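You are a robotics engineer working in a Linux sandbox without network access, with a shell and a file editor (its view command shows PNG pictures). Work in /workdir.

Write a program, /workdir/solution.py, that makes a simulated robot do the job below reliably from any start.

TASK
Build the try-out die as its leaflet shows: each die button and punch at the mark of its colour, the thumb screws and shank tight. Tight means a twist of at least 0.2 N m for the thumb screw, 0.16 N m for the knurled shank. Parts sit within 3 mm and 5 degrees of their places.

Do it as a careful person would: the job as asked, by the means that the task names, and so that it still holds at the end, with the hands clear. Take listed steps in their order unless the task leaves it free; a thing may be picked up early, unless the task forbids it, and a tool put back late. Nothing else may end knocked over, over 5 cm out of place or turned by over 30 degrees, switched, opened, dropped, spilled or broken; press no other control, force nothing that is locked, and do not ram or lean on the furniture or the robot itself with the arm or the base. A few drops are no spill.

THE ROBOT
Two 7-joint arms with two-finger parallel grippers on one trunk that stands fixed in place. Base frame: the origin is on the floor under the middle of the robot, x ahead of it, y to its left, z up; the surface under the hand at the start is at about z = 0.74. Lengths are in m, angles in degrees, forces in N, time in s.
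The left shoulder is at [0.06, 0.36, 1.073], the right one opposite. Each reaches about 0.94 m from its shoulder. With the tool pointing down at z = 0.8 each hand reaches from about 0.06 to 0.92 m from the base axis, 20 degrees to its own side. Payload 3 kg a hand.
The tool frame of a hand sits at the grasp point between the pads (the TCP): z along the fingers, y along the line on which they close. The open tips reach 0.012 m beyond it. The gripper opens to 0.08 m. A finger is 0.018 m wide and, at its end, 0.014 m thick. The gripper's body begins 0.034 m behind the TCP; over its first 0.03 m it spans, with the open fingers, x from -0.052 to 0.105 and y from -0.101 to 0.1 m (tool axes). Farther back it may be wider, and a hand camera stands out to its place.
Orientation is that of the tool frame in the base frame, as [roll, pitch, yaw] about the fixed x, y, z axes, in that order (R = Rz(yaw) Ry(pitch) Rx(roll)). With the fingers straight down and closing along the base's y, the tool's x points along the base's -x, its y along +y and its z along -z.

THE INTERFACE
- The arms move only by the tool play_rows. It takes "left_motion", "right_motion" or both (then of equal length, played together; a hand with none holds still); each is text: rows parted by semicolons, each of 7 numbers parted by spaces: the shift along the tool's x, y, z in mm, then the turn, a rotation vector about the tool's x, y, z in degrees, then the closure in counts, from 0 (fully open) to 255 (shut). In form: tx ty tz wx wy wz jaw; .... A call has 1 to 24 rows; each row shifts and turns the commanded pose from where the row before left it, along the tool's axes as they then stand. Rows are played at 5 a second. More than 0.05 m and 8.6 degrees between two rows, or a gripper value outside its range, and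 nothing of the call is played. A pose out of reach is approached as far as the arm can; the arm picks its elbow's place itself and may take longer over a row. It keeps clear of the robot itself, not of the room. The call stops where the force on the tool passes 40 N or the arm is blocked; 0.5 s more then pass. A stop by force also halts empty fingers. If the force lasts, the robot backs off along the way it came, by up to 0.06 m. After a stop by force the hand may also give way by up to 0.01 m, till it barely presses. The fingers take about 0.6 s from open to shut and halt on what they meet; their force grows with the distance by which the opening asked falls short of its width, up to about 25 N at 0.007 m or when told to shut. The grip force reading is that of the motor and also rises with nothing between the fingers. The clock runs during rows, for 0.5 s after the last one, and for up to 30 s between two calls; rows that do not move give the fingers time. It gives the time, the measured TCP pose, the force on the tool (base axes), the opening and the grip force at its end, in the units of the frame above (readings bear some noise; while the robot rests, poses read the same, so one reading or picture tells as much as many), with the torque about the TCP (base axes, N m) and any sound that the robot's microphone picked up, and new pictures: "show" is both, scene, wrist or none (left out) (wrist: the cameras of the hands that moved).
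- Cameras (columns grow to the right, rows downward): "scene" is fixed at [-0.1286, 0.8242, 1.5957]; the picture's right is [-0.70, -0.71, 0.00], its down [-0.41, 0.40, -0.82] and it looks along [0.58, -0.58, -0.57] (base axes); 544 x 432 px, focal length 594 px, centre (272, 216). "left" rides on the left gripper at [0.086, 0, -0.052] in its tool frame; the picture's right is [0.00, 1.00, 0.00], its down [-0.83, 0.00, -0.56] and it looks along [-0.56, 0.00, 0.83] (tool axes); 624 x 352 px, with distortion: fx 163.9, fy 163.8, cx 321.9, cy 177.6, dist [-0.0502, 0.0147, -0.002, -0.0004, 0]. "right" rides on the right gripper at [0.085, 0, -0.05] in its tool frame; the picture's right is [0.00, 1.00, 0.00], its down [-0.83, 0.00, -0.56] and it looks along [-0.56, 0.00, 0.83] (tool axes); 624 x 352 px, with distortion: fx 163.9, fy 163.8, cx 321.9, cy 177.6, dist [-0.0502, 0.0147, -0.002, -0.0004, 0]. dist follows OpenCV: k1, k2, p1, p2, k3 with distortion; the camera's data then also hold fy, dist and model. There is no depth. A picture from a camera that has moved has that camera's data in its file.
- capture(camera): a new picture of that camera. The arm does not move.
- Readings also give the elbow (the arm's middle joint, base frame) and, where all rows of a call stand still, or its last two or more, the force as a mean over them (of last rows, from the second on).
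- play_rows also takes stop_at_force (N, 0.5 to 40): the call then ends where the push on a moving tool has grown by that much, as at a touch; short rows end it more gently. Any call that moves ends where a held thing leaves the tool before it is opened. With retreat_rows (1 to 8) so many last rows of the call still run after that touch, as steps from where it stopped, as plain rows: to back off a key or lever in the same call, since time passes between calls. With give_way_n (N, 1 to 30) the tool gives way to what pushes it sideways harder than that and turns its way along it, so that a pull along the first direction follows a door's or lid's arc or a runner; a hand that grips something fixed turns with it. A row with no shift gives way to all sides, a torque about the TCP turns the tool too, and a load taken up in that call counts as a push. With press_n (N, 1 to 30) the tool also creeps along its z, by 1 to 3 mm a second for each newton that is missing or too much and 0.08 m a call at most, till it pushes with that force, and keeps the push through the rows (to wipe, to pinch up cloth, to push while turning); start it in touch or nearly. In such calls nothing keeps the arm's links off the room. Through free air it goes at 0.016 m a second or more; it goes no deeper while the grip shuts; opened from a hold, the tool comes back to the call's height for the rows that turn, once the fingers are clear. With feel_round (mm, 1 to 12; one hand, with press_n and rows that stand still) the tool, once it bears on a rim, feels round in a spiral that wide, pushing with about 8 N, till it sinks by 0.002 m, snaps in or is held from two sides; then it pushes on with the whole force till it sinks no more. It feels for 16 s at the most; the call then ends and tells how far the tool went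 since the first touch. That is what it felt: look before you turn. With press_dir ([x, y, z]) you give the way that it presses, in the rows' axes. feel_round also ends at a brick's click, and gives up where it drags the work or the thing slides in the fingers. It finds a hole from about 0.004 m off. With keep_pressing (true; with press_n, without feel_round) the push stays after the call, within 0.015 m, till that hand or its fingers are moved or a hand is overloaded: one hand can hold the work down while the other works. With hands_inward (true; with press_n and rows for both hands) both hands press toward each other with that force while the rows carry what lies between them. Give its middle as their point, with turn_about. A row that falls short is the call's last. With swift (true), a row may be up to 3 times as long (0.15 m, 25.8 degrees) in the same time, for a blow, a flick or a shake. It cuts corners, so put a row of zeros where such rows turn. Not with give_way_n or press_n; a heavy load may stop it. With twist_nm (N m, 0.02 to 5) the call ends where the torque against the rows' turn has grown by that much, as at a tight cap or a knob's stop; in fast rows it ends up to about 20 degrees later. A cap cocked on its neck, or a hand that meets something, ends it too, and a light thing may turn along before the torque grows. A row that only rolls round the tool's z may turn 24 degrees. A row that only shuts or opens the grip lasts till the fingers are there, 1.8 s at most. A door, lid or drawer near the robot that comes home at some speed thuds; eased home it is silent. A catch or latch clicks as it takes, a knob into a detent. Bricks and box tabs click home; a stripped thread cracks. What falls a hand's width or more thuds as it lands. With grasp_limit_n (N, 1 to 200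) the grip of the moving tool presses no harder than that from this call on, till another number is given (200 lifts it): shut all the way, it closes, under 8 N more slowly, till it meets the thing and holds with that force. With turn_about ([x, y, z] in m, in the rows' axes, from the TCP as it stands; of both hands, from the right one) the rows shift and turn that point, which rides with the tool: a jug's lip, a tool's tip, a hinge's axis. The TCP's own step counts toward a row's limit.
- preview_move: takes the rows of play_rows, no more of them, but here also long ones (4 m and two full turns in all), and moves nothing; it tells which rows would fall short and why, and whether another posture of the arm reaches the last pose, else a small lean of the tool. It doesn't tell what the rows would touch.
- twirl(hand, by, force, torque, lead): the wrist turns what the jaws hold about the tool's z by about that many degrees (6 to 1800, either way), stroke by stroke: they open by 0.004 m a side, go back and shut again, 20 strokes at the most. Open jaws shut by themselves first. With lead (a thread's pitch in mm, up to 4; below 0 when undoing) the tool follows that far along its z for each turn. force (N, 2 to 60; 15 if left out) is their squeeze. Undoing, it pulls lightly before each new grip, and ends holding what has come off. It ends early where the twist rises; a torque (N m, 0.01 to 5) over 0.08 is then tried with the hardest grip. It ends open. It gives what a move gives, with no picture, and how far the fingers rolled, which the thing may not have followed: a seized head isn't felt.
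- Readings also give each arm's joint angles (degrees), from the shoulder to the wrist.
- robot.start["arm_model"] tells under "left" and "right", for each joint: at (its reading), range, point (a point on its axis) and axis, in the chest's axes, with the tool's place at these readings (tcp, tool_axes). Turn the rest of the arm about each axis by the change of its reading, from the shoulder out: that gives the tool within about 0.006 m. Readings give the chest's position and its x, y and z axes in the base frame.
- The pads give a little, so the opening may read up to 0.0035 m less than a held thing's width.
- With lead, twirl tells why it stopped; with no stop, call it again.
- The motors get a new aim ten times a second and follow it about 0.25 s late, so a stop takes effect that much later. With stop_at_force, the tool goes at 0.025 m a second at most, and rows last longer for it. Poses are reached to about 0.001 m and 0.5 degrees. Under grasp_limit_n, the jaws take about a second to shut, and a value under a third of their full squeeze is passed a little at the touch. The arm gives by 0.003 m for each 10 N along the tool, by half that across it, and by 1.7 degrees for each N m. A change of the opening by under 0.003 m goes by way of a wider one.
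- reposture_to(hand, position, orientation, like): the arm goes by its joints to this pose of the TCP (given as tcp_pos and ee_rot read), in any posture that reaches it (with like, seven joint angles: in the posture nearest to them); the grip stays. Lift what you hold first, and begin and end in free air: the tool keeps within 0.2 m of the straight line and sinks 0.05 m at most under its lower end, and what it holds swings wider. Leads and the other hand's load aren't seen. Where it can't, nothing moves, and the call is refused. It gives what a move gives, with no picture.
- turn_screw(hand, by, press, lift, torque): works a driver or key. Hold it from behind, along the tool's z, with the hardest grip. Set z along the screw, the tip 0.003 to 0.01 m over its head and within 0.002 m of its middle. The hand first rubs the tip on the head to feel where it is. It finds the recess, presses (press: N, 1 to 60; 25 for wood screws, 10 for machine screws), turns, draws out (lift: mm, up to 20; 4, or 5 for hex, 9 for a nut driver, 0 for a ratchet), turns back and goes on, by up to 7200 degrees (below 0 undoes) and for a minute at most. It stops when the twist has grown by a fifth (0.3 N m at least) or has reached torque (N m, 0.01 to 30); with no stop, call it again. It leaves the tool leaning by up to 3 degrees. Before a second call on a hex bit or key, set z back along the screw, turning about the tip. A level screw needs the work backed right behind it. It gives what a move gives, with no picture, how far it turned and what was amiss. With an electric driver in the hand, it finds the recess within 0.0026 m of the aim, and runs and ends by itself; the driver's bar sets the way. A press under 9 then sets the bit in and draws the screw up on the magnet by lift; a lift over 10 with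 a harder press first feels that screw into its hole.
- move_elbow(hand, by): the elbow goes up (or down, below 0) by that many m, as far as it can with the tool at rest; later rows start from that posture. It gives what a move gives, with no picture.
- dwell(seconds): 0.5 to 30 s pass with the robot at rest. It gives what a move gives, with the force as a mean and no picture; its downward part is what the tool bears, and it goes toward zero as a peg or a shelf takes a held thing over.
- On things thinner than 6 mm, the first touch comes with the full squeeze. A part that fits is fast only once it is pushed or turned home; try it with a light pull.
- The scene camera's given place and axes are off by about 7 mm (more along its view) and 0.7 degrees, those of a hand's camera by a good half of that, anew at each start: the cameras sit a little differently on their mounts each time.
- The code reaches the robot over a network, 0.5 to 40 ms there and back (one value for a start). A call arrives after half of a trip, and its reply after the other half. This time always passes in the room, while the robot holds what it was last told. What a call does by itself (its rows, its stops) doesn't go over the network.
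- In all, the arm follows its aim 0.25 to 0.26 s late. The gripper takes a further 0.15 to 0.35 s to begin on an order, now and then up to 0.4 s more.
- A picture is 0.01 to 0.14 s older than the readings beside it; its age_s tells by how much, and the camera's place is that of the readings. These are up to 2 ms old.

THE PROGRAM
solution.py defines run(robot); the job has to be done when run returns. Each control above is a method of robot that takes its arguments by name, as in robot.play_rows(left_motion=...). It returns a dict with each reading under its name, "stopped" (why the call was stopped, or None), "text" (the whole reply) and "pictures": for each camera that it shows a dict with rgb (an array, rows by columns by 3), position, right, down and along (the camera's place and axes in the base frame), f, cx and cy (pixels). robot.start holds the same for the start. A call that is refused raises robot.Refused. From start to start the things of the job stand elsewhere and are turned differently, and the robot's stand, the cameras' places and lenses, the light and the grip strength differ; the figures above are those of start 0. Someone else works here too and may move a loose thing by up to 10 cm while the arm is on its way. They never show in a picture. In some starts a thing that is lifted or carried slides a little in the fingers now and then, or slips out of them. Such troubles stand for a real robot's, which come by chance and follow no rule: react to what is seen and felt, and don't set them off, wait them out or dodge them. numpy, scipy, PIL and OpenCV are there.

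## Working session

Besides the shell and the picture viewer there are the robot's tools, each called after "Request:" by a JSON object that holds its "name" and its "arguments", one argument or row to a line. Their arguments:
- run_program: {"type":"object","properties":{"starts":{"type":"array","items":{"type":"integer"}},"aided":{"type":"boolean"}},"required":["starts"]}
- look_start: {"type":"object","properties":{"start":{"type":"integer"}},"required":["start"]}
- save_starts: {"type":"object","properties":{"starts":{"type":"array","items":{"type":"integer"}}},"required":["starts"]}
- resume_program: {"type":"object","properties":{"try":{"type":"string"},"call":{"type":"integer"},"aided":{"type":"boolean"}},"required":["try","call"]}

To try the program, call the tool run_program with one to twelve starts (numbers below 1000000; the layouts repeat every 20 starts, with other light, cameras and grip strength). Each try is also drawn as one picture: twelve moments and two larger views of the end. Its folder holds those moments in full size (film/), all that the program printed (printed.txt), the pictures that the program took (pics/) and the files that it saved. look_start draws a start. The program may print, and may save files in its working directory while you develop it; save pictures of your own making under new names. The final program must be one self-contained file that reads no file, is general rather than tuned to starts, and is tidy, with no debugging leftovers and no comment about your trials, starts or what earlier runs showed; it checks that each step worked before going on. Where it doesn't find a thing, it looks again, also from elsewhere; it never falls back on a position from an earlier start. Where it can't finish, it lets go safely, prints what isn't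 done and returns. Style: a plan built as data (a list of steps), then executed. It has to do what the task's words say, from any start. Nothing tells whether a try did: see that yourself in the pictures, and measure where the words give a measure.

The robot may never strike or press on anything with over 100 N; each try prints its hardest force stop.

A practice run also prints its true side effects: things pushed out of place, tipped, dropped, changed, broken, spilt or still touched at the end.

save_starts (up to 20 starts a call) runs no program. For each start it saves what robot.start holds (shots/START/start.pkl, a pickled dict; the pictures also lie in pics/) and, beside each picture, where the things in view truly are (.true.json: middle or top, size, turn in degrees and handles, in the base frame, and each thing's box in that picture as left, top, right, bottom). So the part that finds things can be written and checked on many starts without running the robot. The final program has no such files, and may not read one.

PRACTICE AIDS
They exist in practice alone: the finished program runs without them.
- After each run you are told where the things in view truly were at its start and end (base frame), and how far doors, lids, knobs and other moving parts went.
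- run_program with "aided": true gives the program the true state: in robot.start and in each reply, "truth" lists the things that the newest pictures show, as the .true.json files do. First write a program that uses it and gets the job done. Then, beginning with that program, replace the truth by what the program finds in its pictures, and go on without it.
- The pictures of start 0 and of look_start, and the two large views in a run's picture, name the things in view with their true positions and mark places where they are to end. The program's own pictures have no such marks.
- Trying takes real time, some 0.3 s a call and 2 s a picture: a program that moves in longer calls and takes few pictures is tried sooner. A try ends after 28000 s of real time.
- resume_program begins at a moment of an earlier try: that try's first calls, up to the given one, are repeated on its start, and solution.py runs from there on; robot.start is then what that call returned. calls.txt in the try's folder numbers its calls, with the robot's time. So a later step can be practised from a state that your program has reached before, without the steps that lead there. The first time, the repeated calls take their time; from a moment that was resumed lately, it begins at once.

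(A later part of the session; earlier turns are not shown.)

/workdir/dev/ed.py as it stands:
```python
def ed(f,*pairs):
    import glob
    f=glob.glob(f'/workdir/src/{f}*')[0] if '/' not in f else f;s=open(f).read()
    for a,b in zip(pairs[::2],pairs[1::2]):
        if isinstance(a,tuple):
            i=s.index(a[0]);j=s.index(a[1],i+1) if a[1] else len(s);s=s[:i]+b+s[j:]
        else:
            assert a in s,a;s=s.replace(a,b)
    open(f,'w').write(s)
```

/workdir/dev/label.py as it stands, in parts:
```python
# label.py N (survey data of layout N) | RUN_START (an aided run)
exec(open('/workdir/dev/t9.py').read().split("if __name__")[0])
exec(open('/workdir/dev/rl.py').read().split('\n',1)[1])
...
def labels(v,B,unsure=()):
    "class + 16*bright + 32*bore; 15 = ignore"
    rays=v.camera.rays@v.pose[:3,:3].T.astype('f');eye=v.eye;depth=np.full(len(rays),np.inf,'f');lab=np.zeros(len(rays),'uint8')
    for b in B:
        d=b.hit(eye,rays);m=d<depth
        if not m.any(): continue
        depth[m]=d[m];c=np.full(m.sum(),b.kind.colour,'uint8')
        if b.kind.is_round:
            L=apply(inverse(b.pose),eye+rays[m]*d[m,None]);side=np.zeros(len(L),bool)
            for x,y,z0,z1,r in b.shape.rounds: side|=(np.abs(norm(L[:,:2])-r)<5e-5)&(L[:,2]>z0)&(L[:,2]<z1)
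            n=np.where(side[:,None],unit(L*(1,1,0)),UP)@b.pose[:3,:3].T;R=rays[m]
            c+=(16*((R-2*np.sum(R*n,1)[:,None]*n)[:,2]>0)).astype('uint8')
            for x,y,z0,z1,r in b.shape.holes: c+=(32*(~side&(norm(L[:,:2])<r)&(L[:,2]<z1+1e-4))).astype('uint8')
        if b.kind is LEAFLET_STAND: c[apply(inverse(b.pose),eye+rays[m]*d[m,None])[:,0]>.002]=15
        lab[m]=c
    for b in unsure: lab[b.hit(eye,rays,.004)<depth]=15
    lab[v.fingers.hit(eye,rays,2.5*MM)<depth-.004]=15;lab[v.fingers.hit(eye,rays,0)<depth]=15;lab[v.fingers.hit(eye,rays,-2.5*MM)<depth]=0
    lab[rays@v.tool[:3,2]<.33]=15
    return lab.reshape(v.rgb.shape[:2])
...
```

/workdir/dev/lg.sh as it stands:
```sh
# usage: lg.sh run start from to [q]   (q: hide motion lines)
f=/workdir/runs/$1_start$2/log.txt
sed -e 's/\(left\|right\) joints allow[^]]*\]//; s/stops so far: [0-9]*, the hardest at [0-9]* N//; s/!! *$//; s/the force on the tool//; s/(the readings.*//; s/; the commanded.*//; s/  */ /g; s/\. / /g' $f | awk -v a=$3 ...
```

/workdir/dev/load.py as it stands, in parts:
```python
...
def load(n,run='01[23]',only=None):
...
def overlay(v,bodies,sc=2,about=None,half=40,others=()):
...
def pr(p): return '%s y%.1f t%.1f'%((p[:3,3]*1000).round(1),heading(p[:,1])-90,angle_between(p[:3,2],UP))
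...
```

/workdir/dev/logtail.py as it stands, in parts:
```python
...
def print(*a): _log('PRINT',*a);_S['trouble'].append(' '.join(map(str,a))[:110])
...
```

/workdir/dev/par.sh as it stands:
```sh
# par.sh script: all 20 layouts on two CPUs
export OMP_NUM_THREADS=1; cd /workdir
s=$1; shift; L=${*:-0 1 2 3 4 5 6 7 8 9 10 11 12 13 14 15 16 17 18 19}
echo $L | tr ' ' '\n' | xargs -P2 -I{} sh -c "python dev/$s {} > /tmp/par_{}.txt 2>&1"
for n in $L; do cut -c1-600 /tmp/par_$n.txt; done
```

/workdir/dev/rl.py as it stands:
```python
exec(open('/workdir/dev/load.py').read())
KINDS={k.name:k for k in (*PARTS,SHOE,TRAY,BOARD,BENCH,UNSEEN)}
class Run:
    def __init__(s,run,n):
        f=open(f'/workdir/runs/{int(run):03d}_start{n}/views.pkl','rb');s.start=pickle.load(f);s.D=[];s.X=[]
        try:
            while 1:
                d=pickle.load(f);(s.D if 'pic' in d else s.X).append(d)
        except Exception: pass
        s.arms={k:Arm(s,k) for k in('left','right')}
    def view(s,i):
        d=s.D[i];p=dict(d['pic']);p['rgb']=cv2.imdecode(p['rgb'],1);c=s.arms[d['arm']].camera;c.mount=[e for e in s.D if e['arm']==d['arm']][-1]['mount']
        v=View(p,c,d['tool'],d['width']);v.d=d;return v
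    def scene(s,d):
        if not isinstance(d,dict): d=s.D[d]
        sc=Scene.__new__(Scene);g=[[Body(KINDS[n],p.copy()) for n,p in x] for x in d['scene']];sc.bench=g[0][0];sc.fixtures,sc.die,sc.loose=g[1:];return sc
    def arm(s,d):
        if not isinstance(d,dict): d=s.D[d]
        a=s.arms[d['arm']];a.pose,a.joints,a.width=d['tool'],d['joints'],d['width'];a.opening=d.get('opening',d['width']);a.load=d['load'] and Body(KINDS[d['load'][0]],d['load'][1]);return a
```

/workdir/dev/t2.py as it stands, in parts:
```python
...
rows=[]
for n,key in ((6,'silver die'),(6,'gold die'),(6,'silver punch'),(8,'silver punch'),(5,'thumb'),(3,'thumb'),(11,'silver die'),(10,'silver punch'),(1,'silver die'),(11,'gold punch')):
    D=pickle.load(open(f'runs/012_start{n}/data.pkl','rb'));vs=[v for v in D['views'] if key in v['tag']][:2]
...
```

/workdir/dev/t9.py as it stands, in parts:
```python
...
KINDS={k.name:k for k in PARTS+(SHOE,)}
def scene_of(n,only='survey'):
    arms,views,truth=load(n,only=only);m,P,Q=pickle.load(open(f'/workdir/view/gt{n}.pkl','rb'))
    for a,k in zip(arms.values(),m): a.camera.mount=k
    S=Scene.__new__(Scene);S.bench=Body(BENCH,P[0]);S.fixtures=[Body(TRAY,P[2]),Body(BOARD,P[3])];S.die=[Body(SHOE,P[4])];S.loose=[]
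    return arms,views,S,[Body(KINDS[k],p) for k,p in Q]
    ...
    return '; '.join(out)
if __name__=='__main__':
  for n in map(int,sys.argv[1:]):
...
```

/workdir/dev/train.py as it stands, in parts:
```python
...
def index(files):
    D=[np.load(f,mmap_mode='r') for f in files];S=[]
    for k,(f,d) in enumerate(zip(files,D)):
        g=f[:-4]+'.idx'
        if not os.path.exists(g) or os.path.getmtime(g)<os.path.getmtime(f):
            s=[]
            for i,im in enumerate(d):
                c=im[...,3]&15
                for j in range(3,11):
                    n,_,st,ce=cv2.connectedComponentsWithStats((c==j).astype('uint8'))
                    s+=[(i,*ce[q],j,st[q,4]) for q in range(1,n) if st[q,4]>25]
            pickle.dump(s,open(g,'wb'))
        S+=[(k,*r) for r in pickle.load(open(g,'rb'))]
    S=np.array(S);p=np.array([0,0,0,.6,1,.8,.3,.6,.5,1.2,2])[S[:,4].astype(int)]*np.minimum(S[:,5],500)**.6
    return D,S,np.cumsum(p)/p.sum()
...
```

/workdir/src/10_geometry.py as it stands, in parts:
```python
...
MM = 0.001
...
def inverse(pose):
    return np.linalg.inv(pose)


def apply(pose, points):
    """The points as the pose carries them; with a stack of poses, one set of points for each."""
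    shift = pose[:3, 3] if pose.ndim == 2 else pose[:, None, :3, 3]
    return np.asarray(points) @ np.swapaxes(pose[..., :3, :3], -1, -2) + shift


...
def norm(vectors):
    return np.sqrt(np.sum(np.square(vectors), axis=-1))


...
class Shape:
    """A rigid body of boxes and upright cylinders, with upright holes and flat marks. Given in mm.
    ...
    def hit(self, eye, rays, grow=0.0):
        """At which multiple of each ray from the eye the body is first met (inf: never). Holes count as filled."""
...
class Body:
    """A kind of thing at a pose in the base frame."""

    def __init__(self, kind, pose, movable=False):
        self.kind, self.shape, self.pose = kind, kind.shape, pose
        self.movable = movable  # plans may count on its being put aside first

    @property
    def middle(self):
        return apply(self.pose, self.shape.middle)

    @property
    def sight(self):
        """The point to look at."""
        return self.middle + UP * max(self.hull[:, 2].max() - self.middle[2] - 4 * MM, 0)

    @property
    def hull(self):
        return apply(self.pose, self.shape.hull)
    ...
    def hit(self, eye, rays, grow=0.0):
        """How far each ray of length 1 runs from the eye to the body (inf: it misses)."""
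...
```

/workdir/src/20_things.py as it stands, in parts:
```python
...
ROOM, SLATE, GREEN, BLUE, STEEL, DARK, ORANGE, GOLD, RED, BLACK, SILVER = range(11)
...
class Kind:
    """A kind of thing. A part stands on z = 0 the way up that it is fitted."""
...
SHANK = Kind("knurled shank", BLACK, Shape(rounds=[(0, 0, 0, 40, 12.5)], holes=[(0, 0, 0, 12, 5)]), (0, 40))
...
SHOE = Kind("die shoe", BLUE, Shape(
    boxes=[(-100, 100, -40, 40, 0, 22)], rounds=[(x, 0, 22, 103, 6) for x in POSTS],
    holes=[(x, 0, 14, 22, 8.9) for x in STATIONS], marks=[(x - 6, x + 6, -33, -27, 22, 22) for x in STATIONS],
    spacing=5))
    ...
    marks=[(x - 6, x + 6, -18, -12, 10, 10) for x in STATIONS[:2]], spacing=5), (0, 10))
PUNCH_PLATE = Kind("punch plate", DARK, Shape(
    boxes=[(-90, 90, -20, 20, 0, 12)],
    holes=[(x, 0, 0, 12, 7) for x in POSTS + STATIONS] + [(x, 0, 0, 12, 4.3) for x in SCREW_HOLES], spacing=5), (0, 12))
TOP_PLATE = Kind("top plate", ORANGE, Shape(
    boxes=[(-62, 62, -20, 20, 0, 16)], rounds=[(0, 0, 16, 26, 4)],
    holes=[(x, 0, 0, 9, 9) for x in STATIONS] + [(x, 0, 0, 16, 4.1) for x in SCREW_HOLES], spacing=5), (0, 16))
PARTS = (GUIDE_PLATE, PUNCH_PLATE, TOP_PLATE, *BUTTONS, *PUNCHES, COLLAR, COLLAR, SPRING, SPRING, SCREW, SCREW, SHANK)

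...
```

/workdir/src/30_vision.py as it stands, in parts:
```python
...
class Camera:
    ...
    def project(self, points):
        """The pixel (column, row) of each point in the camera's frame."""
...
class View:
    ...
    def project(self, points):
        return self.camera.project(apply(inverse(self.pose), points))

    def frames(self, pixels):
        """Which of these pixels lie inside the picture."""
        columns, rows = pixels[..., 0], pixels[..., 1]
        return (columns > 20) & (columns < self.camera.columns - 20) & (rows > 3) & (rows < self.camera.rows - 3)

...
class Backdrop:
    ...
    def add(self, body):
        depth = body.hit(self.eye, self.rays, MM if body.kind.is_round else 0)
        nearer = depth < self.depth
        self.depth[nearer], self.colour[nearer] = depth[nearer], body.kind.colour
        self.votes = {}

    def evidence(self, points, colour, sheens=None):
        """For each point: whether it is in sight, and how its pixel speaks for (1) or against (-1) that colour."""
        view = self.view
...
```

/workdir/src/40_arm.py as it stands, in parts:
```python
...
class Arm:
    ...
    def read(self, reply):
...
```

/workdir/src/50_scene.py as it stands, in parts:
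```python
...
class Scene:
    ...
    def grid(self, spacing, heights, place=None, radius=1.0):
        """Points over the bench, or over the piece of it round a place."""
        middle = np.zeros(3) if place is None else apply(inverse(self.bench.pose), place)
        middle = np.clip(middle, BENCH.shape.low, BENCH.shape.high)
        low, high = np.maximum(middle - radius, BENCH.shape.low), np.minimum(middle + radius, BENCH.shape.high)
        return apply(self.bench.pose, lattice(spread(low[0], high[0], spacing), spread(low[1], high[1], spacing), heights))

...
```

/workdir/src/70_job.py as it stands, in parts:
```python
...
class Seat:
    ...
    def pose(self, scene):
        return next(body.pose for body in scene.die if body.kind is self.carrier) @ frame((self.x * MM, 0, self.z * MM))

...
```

View /workdir/view/a.png

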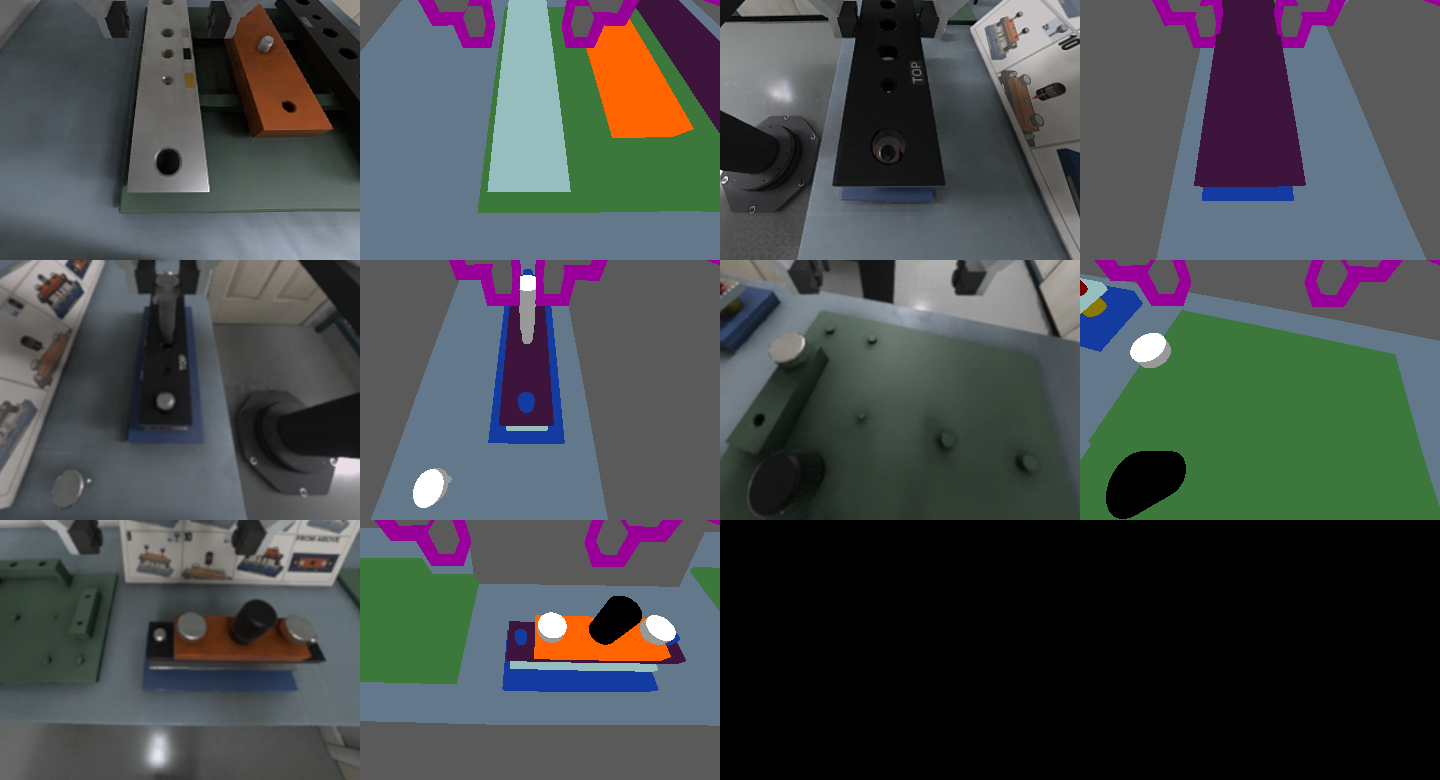

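```bash
cd /workdir && export OMP_NUM_THREADS=1 && PYTHONPATH=dev python - <<'E'
from ed import ed
ed('20','''    @property
    def is_round(self):
        return not len(self.shape.boxes)
''','''    @property
    def is_round(self):
        return not len(self.shape.boxes)
''','''PARTS = (GUIDE''','''BARE_STEEL = {kind: Kind("posts or stud", SILVER, Shape(rounds=kind.shape.rounds / MM)) for kind in (SHOE, TOP_PLATE)}
PARTS = (GUIDE''')
ed('30','''        self.depth[nearer], self.colour[nearer] = depth[nearer], body.kind.colour
        self.votes = {}
''','''        self.depth[nearer], self.colour[nearer] = depth[nearer], body.kind.colour
        self.votes = {}
        if body.kind in BARE_STEEL:
            self.add(Body(BARE_STEEL[body.kind], body.pose))
''')
ed('/workdir/dev/label.py','''    for b in B:
        d=b.hit(eye,rays);m=d<depth''','''    for b in B+[Body(BARE_STEEL[b.kind],b.pose) for b in B if b.kind in BARE_STEEL]:
        d=b.hit(eye,rays);m=d<depth+1e-6''')
ed('/workdir/dev/train.py',"p=np.array([0,0,0,.6,1,.8,.3,.6,.5,1.2,2])[S[:,4].astype(int)]*np.minimum(S[:,5],500)**.6","p=np.array([0,0,0,.6,1,1,.3,.6,.4,1.6,1.6])[S[:,4].astype(int)]*np.minimum(S[:,5],900)**.7")
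E
sh dev/par.sh label.py 15_40_1900 15_35_1500 15_32_760 15_24 14_20 14_32 14_35 $(seq 0 19) >/dev/null; ln -s r15_40.npy data/r15_40b.npy; ln -s r15_40.npy data/r15_40c.npy;  ALL=1 nohup python dev/train.py c 16 1 2400 0.002 data/a.net > /tmp/train_c.txt 2>&1 &
cd /workdir; sleep 1
```

```text
(no output)
```

```bash
cd /workdir && export OMP_NUM_THREADS=1 && cat > /tmp/a.py <<'E'
exec(open('dev/t9.py').read().split("if __name__")[0])
recognise=lambda rgb:(None,None)
ims=[]
for n,name in ((1,'collar'),(7,'collar'),(17,'collar'),(6,'gold punch'),(11,'gold punch'),(16,'gold punch'),(18,'gold punch'),(9,'spring'),(13,'spring'),(14,'punch plate'),(19,'top plate'),(8,'silver punch')):
    arms,views,S,G=scene_of(n,None)
    c=[g for g in G if name in g.kind.name];g=max(c,key=lambda g:g.tilt+g.middle[0]);p=g.middle
    print(n,name,pr(g.pose),'tray',(apply(inverse(S.fixtures[0].pose),p)/MM).round(),'bench',(apply(inverse(S.bench.pose),p)/MM).round())
    v=min([v for v in views if v.frames(v.project(p)) and v.project(p)[1]<230],key=lambda v:norm(v.eye-p)+2*abs(norm(v.eye-p)-.17))
    im=np.ascontiguousarray(overlay(v,[g],2,p,85));cv2.putText(im,str(n),(5,25),0,.8,(0,255,255),2);ims.append(im)
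cv2.imwrite('view/a.png',grid(ims,4))
E
python /tmp/a.py
```

```text
1 collar [758.  181.1 752. ] y-92.2 t90.1 tray [111. -57.  12.] bench [ 40. 289.  12.]
7 collar [778.  274.1 740. ] y-220.0 t0.0 tray [123.  36.   8.] bench [ 52. 380.   8.]
17 collar [800.  298.1 740.1] y-159.0 t0.0 tray [145.  60.   8.] bench [ 74. 406.   8.]
6 gold punch [788.2 282.9 744.5] y-121.9 t86.6 tray [129.  74.   6.] bench [ 58. 420.   6.]
11 gold punch [723.3 189.1 756.5] y-80.6 t86.3 tray [45. 33. 18.] bench [-26. 379.  18.]
16 gold punch [724.5 241.8 756.5] y-136.4 t86.0 tray [42. 14. 19.] bench [-30. 360.  19.]
18 gold punch [709.  318.5 756.5] y-193.3 t86.3 tray [53. 10. 18.] bench [-18. 356.  18.]
9 spring [811.9 228.  751. ] y-7.3 t90.1 tray [142. -60.  11.] bench [ 71. 286.  11.]
13 spring [796.  378.1 751. ] y89.8 t90.1 tray [126.  90.  11.] bench [ 55. 436.  11.]
14 punch plate [ 531.9 -414.   740.1] y89.9 t0.0 tray [-122. -652.    6.] bench [-195. -306.    6.]
19 top plate [ 599.9 -540.   752.1] y3.2 t0.0 tray [ -55. -678.   25.] bench [-127. -332.   25.]
8 silver punch [750.3 303.1 757.2] y68.4 t99.8 tray [124. 120.  12.] bench [ 53. 466.  12.]
```

View /workdir/view/a.png

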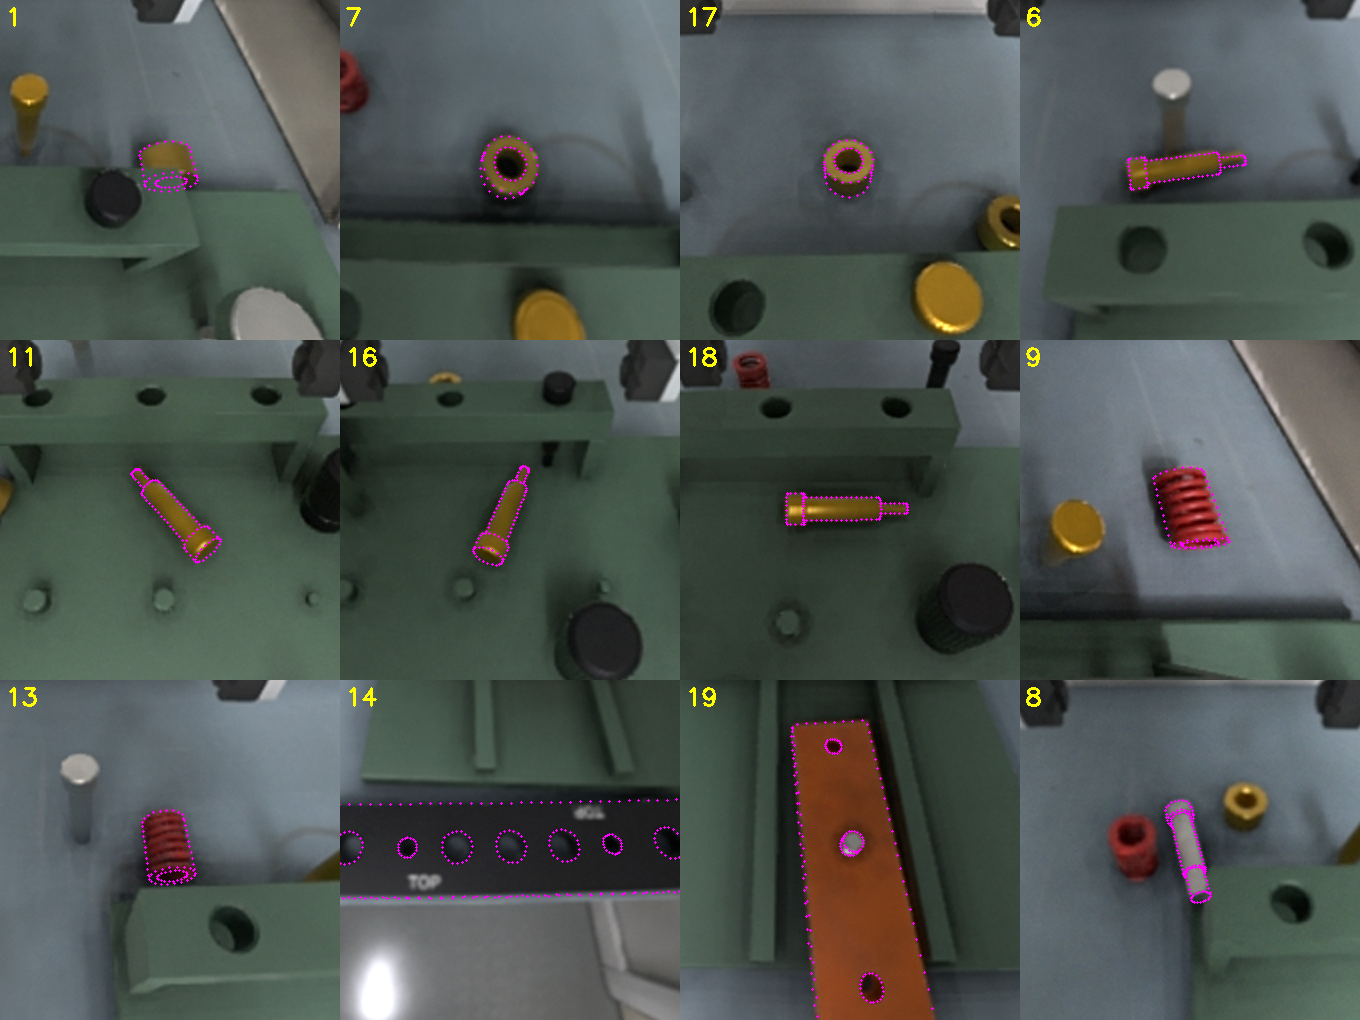

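```bash
cd /workdir && export OMP_NUM_THREADS=1 && cat > /tmp/a.py <<'E'
exec(open('dev/t9.py').read().split("if __name__")[0])
for n in range(20):
    m,P,Q=pickle.load(open(f'view/gt{n}.pkl','rb'));G=[Body(KINDS[k],p) for k,p in Q];I=inverse(P[3]);o=[]
    for g in G:
        if not g.kind.is_round and (g.tilt>2 or g.pose[2,3]<.76): o.append(f'{g.kind.name} {pr(I@g.pose)}')
    I=inverse(P[2])
    if n in(11,16,18): o+=[f'{g.kind.name} {(apply(I,[g.middle])[0]/MM).round()}'+(str((I@g.pose)[:3,2]) if g.tilt>5 else '') for g in G if g.kind.is_round and (g.tilt>5 or g.kind is SHANK)]
    if o: print(n,o)
E
python /tmp/a.py; grep -h "slipped\|no longer" runs/01[45]*/log.txt | cut -c1-120; for k in "guide plate" "punch plate" "top plate"; do cat runs/015*/log.txt | awk -v k="check_load $k" 'index($0,k){p=1} /let_go/{p=0} p&&/play_/&&!/give_|press/' | sed 's/.*F \[//; s/\].*//' | awk -F, '{s+=$3;n++} END{print s/n,n}'; done
```

```text
1 ['top plate [178.1  16.9   0.1] y-267.3 t0.0']
11 ['punch plate [ -1.  162.2   7.1] y-259.2 t4.3', 'top plate [152.8 -15.1  -0. ] y-78.2 t0.0', 'gold punch [45. 33. 18.][-0.8  -0.6   0.06]', 'brass collar [ 56. 130.  14.][-0.02  0.65  0.76]', 'knurled shank [-111.  -16.   20.]']
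14 ['punch plate [-130.6   23.3    0.1] y-267.5 t0.0']
16 ['top plate [ 24.3 158.   -0.1] y-150.8 t0.0', 'gold punch [42. 14. 19.][-0.93  0.35  0.07]', 'knurled shank [-29. -16.  32.]']
18 ['top plate [170.5  11.3   0. ] y-146.2 t0.0', 'gold punch [53. 10. 18.][-0.03  1.    0.06]', 'silver punch [ 57. 159.   6.][0.18 0.98 0.06]', 'knurled shank [ -0. -30.  32.]']
19 ['punch plate [-43.2 181.2   0.1] y-175.3 t0.0', 'top plate [-55.2  -2.   12.1] y3.2 t0.0']
 180.1  PRINT fit the gold die button: the gold die button slipped out of the fingers
 297.1  PRINT fit the silver die button: the silver die button slipped out of the fingers
 779.5  PRINT fit the guide plate: the guide plate slipped out of the fingers
 820.5  PRINT fit the guide plate: the guide plate slipped out of the fingers
 393.9  PRINT fit the brass collar: the brass collar is no longer where it was
-5.16458 48
-6.31351 37
-1.94286 7
```

```bash
cd /workdir && sh dev/lg.sh 015 32 756 825 | grep -v 'view\|lock_on' | cut -c1-170 | head -50; cat runs/015*/log.txt | grep 'check_load [a-z]* plate' | sed 's/  */ /g; s/\[[^]]*\] y.*trueT/T/; s/check_load//; s/(.*//' | awk '{printf "%s |", $0}' | cut -c1-2500
```

```text
 756.0 find_parts missing [] (2.5s)
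 756.0 holds False guide plate [ 763 -441.5 762.2] y-86.7 t0.0 err [0 0.5 0.2] trueT 0 off [ 177.8 -349.8 -15.8] (0.0s)
 756.0 plan_transfer guide plate [ 763 -441.5 762.2] y-86.7 t0.0 err [0 0.5 0.2] trueT 0 right cost 1.7 lean 10 hold [-0.9 0 9.9] y0.0 t170.0 out [ 0 0 70.] (0.4s)
 756.0 take guide plate
 760.4  play_ r 1 [ 762.4 -511.7 818.4] F [0.9, 0.3, -0.9] w 47.1 [ 2 50 -18 83 19 50 68.]
 765.8  play_ r 24 [ 763.5 -443.1 840.5] F [0.9, 1.0, 0.3] w 47.1 [-12 44 9 88 -22 48 -83.]
 766.5  play_ r 1 [ 762.7 -442.3 840.8] F [0.5, 1.1, 0.7] w 47.1 [-13 44 10 89 -22 48 -84.]
 768.6  play_ r 1 stop_=10 [ 764 -440.4 841.8] F [-0.9, 0.7, 0.6] w 47.1
 772.3  play_ r 16 stop_=8 [ 762.6 -439.7 773 ] F [0.4, -0.5, 0.0] w 47.1
 773.1  play_ r 1 stop_=10 [ 762.8 -440.4 770.9] F [0.5, 0.1, 0.1] w 47.1
 773.8  play_ r 1 stop_=10 [ 763.6 -441.4 773.2] F [0.6, 0.1, -1.0] w 47.1
 774.5  play_ r 1 stop_=10 [ 762 -441 772.] F [0.1, 0.4, -1.2] w 47.1
 775.2  play_ r 1 stop_=10 [ 763 -440.8 772 ] F [-0.3, -0.5, 0.4] w 47.1
 776.8  play_ r 1 [ 762.9 -440.7 772.1] F [-1.3, -1.4, 2.1] w 39.8 [-11 52 8 86 -24 43 -82.]
 779.5  play_ r 20 [ 763.2 -440.7 808.2] F [-0.3, -0.1, -0.5] w 0.0 [-12 48 9 88 -23 46 -83.] !! stopped in row 12 (right hand): the held thing left the tool
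 779.5 PRINT fit the guide plate: the guide plate slipped out of the fingers
 779.5 recover
 779.5 let_go
 781.1  play_ r 1 [ 763.3 -440.5 808.4] F [0.5, 1.1, 0.3] w 9.8 [-12 48 9 88 -23 46 -83.]
 783.2  play_ r 7 [ 762.9 -433.4 847.9] F [0.0, -0.5, -0.6] w 9.8 [-12 43 10 89 -22 49 -83.]
 784.6  play_ r 1 [ 762.9 -433.4 847.9] F [0.2, -0.7, 0.1] w 79.8 [-12 43 10 89 -22 49 -83.]
 785.9  play_ r 4 [ 763.7 -421.9 808.9] F [-0.7, 0.2, 0.6] w 79.8 [-17 48 14 87 -15 46 -87.]
 788.9  play_ r 6 [ 711.7 -389.7 807.9] F [0.4, -0.2, 0.0] w 79.8 [-12 40 10 103 -9 39 -57.]
 795.4  play_ r 23 [ 762.9 -510.4 808.2] F [-0.4, 0.2, 0.3] w 79.8 [ 2 51 -18 83 19 49 68.]
 796.4 find_parts missing [] (3.9s)
 796.4 holds False guide plate [ 762.8 -441 762.2] y-86.5 t0.0 err [-0.2 0 0.2] trueT 0 off [ 177.6 -349.2 -15.8] (0.0s)
 796.4 plan_transfer guide plate [ 762.8 -441 762.2] y-86.5 t0.0 err [-0.2 0 0.2] trueT 0 right cost 1.8 lean 0 hold [-0 0 12.] y0.0 t180.0 out [ 0 0 70.] (0.3s)
 796.4 take guide plate
 802.2  play_ r 1 [ 762.7 -510.4 807.2] F [0.0, 0.0, 0.6] w 54.1 [ 2 51 -18 83 19 49 68.]
 807.5  play_ r 24 [ 764.6 -441.5 845.5] F [0.1, 0.3, -0.1] w 54.1 [-19 45 15 87 -15 50 -90.]
 808.2  play_ r 1 [ 764.1 -440.6 844.8] F [-0.4, -0.3, 0.5] w 54.1 [-19 45 16 87 -15 50 -92.]
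 810.3  play_ r 1 stop_=10 [ 762.6 -442 844 ] F [0.4, 0.4, 0.2] w 54.1
 814.0  play_ r 16 stop_=8 [ 761.8 -440.3 774.3] F [0.1, -0.1, -0.6] w 54.1
 814.7  play_ r 1 stop_=10 [ 762.8 -439.9 774.3] F [-0.3, -0.6, 0.3] w 54.1
 815.4  play_ r 1 stop_=10 [ 763.1 -440.4 774.6] F [0.4, 0.1, -0.1] w 54.1
 817.0  play_ r 1 [ 763 -441.2 774.3] F [1.9, 0.7, 1.0] w 39.8 [-18 52 14 86 -16 44 -91.]
 820.5  play_ r 20 [ 763.4 -441.5 823.6] F [-0.7, -0.1, -0.1] w 0.0 [-19 47 16 87 -15 48 -92.] !! stopped in row 15 (right hand): the held thing left the tool
 820.5 PRINT fit the guide plate: the guide plate slipped out of the fingers
 820.5 recover
 820.5 let_go
 821.8  play_ r 1 [ 763.5 -441.5 823.4] F [-0.2, 0.9, 0.3] w 10.2 [-19 47 16 87 -15 48 -92.]
 823.5  play_ r 5 [ 763.6 -441 842.1] F [0.2, 0.7, 0.9] w 10.2 [-20 45 16 88 -15 49 -92.]
 568.3  guide plate T 0 hold [-0.7 0.1 12.1] y-0.0 t179.5  | 578.6  guide plate T 0 hold [-0.5 0.1 12.2] y-0.1 t179.4  | 581.4  guide plate T 1 hold [-0.8 0.1 12.3] y-0.1 t179.2  | 646.4  guide plate T 1 hold [-0.5 0.1 11.9] y-0.1 t179.2  | 659.4  guide plate T 1 hold [-0.2 0.1 11.7] y0.0 t179.2  | 706.5  guide plate T 0 hold [-0.9 0.1 9.3] y0.1 t169.7  | 717.1  guide plate T 0 hold [-1.3 0.1 12.7] y0.1 t168.7  | 730.1  guide plate T 1 hold [-1.6 0.1 13.4] y0.1 t169.5  | 864.5  guide plate T 0 hold [-1.1 0.1 11.2] y0.2 t179.4  | 876.1  guide plate T 0 hold [-1. 0.1 11.2] y0.2 t179.3  | 879.5  guide plate T 1 hold [-1. 0.1 11.2] y0.2 t179.3  | 587.9  guide plate T 1 hold [-0.3 0. 11.2] y0.1 t179.8  | 597.5  guide plate T 0 hold [-0.5 -0. 11.3] y0.1 t179.8  | 608.0  guide plate T 1 hold [-0.4 0. 11.3] y0.1 t179.8  | 934.4  guide plate T 0 hold [-0.4 0. 11.4] y-0.0 t179.8  | 943.9  guide plate T 0 hold [-0.4 -0. 11.3] y-0.1 t179.6  | 954.4  guide plate T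 1 hold [-0.4 0. 11.3] y-0.1 t179.7  |1178.0  guide plate T 0 hold [-1.1 0.1 11.7] y0.0 t179.5  |1187.5  guide plate T 0 hold [-1.1 0. 11.7] y0.0 t179.4  |1394.5  punch plate T 0 hold [ 0.3 -0. 12.7] y180.0 t179.8  |1404.9  punch plate T 0 hold [ 0.3 0. 12.8] y-180.0 t179.8  |1408.5  punch plate T 0 hold [ 0.3 0. 12.8] y-180.0 t179.8  |1412.1  punch plate T 0 hold [ 0.3 0. 12.8] y-180.0 t179.8  |1423.3  punch plate T 1 hold [ 0.5 0. 12.7] y-180.0 t179.8  |1458.1  punch plate T 1 hold [-0.2 0. 10.2] y-180.0 t179.8  |1468.8  punch plate T 1 hold [-0.1 0. 10.2] y-180.0 t179.8  |1480.2  punch plate T 1 hold [-0.2 0. 10.3] y180.0 t179.7  |1517.0  punch plate T 0 hold [-0.5 -0. 11.9] y-179.9 t179.9  |1527.8  punch plate T 0 hold [-0.3 0. 11.8] y-179.9 t179.9  |1539.3  punch plate T 0 hold [-0.5 0. 11.9] y-179.9 t179.9  |1573.9  punch plate T 0 hold [-0.3 -0. 12.8] y-179.9 t179.9  |1584.7  punch plate T 0 hold [-0.2 0. 12.8] y-179.9 t179.9  | 534.7  guide plate T 0 hold [-0.3 0.2 11.9] y-179.9 t180.0  | 546.7  guide plate T 0 hold [-0.5 0.2 12.1] y-179.8 t180.0  | 550.2  guide plate T 0 hold [-0.4 0.2 12. ] y-179.8 t179.9  | 553.6  guide plate T 0 hold [-0.5 0.2 12.1] y-179.7 t180.0  | 781.2  punch plate T 0 hold [-0.7 0.2 12.8] y-179.9 t179.7  | 792.4  punch plate T 1 hold [-0.9 0.4 17.1] y-179.7 t179.5  | 804.8  punch plate T 1 hold [-1.1 0.3 17.7] y-179.8 t179.9  | 842.2  punch plate T 0 hold [-0.1 0.2 11.8] y-179.8 t180.0  | 853.5  punch plate T 0 hold [-0. 0.3 15.7] y-179.7 t179.8  |1137.0  top plate T 0 hold [-
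```

```bash
cd /workdir && sh dev/lg.sh 015 40 2128 2160 | grep -v view | cut -c1-150; cat runs/01[45]*/log.txt | grep -o '!!.*' | sed 's/[-0-9.]\+/N/g' | cut -c1-110 | sort | uniq -c | sort -rn | head -14; sh dev/lg.sh 015 40 64 175 | grep -v 'view\|lock' | cut -c1-170 | awk '/plan_drag/{n++} n>=2' | head -24
```

```text
2131.1  play_ r 15 [ 583.8 -606.4 877.9] F [-0.5, -0.1, 0.3] w 79.7 [ 11 26 -37 120 25 41 -67.]
2134.8  play_ r 9 [ 581.9 -405 877.2] F [0.8, 1.2, 0.9] w 79.7 [ 33 18 -36 132 18 35 -42.]
2138.4  play_ r 9 [ 581.8 -284.7 876.6] F [0.5, 0.6, -0.4] w 79.7 [ 52 20 -42 131 22 36 18.]
2142.9  play_ r 13 [588.3 -6.3 883 ] F [11.7, -1.6, 6.2] w 79.9 [ 57 31 -24 108 16 44 -2.]
2142.9 PRINT fit the knurled shank: the right hand fell short
2142.9 recover
2142.9 PRINT Not done: fit the knurled shank; tighten the knurled shank
2142.9 STEP take the hands away cpu 295
2147.7  play_ r 19 [ 351.5 -393.1 1068.1] F [-0.6, -0.2, -1.2] w 79.8 [ 30 -56 -32 159 -26 75 19.]
2149.0  move_ r 1 by=0.03842461670727371 [ 351.4 -393 1068 ] F [0.0, 0.8, -0.1] w 79.8
2149.0 PRINT take the hands away: the right hand fell short
2149.0 recover
    220 !! left joints allow a turn about the tool's z of: [N, N]
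    164 !! left joints allow a turn about the tool's z of: [N, N] stops so far: N, the hardest at N N
    118 !! right joints allow a turn about the tool's z of: [N, N]
    111 !! right joints allow a turn about the tool's z of: [N, N] stops so far: N, the hardest at N N
      4 !! the right tool went since the first touch: [N, N, N] stopped in row N (right hand): it sank and bears again
      4 !! the right tool went since the first touch: [N, N, N]
      4 !! stopped in row N (right hand): the force on the tool changed by as much as was asked; the commanded pose no
      4 !! fingers rolled: N strokes: N
      3 !! the left tool went since the first touch: [N, N, N] stopped in row N (left hand): it sank and bears again, 
      3 !! stopped in row N (right hand): the force on the tool passed its limit at N N (the readings are from after t
      3 !! left joints allow a turn about the tool's z of: [N, N] stops so far: N, the hardest at N N stopped in row N
      2 !! stopped in row N (right hand): the held thing left the tool; the commanded pose is now the measured one
      2 !! right joints allow a turn about the tool's z of: [N, N] stops so far: N, the hardest at N N stopped in row 
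      2 !! fingers rolled: N strokes: N stopped: the twist at the wrist rose to the torque asked for
 128.5 plan_drag (array([0.08, 0 , 0 ]), array([0.01, 0.04, 0 ])) (0.5s)
 136.2  play_ l 23 [ 361.9 394.8 1072 ] F [-0.1, 0.3, -0.5] w 79.5 [-10 -46 3 159 2 67 -9.]
 140.7  play_ r 19 [578 -2.5 876.8] F [0.6, -0.1, 1.1] w 79.8 [ 23 29 12 109 -8 43 55.]
 141.7 find_die die shoe [586.3 -80.2 740 ] y95.6 t0.0 err [ 0.3 -0.2 -0.5] trueT 0 (0.0s)
 143.5  play_ r 1 [577.8 -2.7 876.9] F [0.2, -0.2, 0.0] w 29.6 [ 23 29 12 109 -8 43 55.]
 146.6  play_ r 13 stop_=10 [579.9 -3.7 825.1] F [0.5, 1.2, 0.3] w 29.6
 147.7  play_ r 1 [579.6 -4.6 825.1] F [-1.2, -3.2, 0.6] w 11.8 [ 24 34 11 109 -10 38 56.]
 150.3  play_ r 13 [589.1 26.1 825.1] F [-0.4, -1.3, 0.8] w 11.7 [ 26 38 11 102 -10 40 57.] !! stopped in row 11 (right hand): passed its limit at 40 N 
 151.5  play_ r 1 [589.1 26.1 825.1] F [0.1, 0.0, 0.3] w 29.8 [ 26 38 11 102 -10 40 57.]
 153.8  play_ r 9 [589.7 26.5 884.7] F [-0.3, 0.6, 0.1] w 29.8 [ 26 32 12 103 -8 46 56.]
 155.3  play_ r 1 [589.7 26.4 884.6] F [0.9, 0.6, 0.1] w 79.7 [ 26 32 12 103 -8 46 56.]
 157.3  play_ r 7 [663.1 -67.9 870.3] F [0.6, 0.3, 1.1] w 79.7 [18 35 9 99 -7 46 45.]
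 160.3  play_ r 6 [683.2 -99.7 869.5] F [-0.3, 0.6, 0.4] w 79.7 [ 10 37 14 98 -11 47 14.]
 161.3 find_die die shoe [588 -49.5 740 ] y89.5 t0.0 err [ 0 0.5 -0.5] trueT 0 (1.4s)
 161.3 plan_drag None (0.5s)
 161.3 STEP fit the gold die button cpu 40
 167.1  play_ r 15 [546.3 251.4 804.5] F [0.3, -0.5, -0.6] w 79.7 [ 44 65 14 56 -14 60 42.]
 172.7  play_ r 19 [467 279.5 805 ] F [1.4, 0.2, 0.0] w 79.7 [ 36 64 34 67 -37 60 -77.]
 173.9  move_ r 1 by=0.021102156335623512 [467.1 279.4 805.3] F [-0.4, 0.8, -0.2] w 79.7
```

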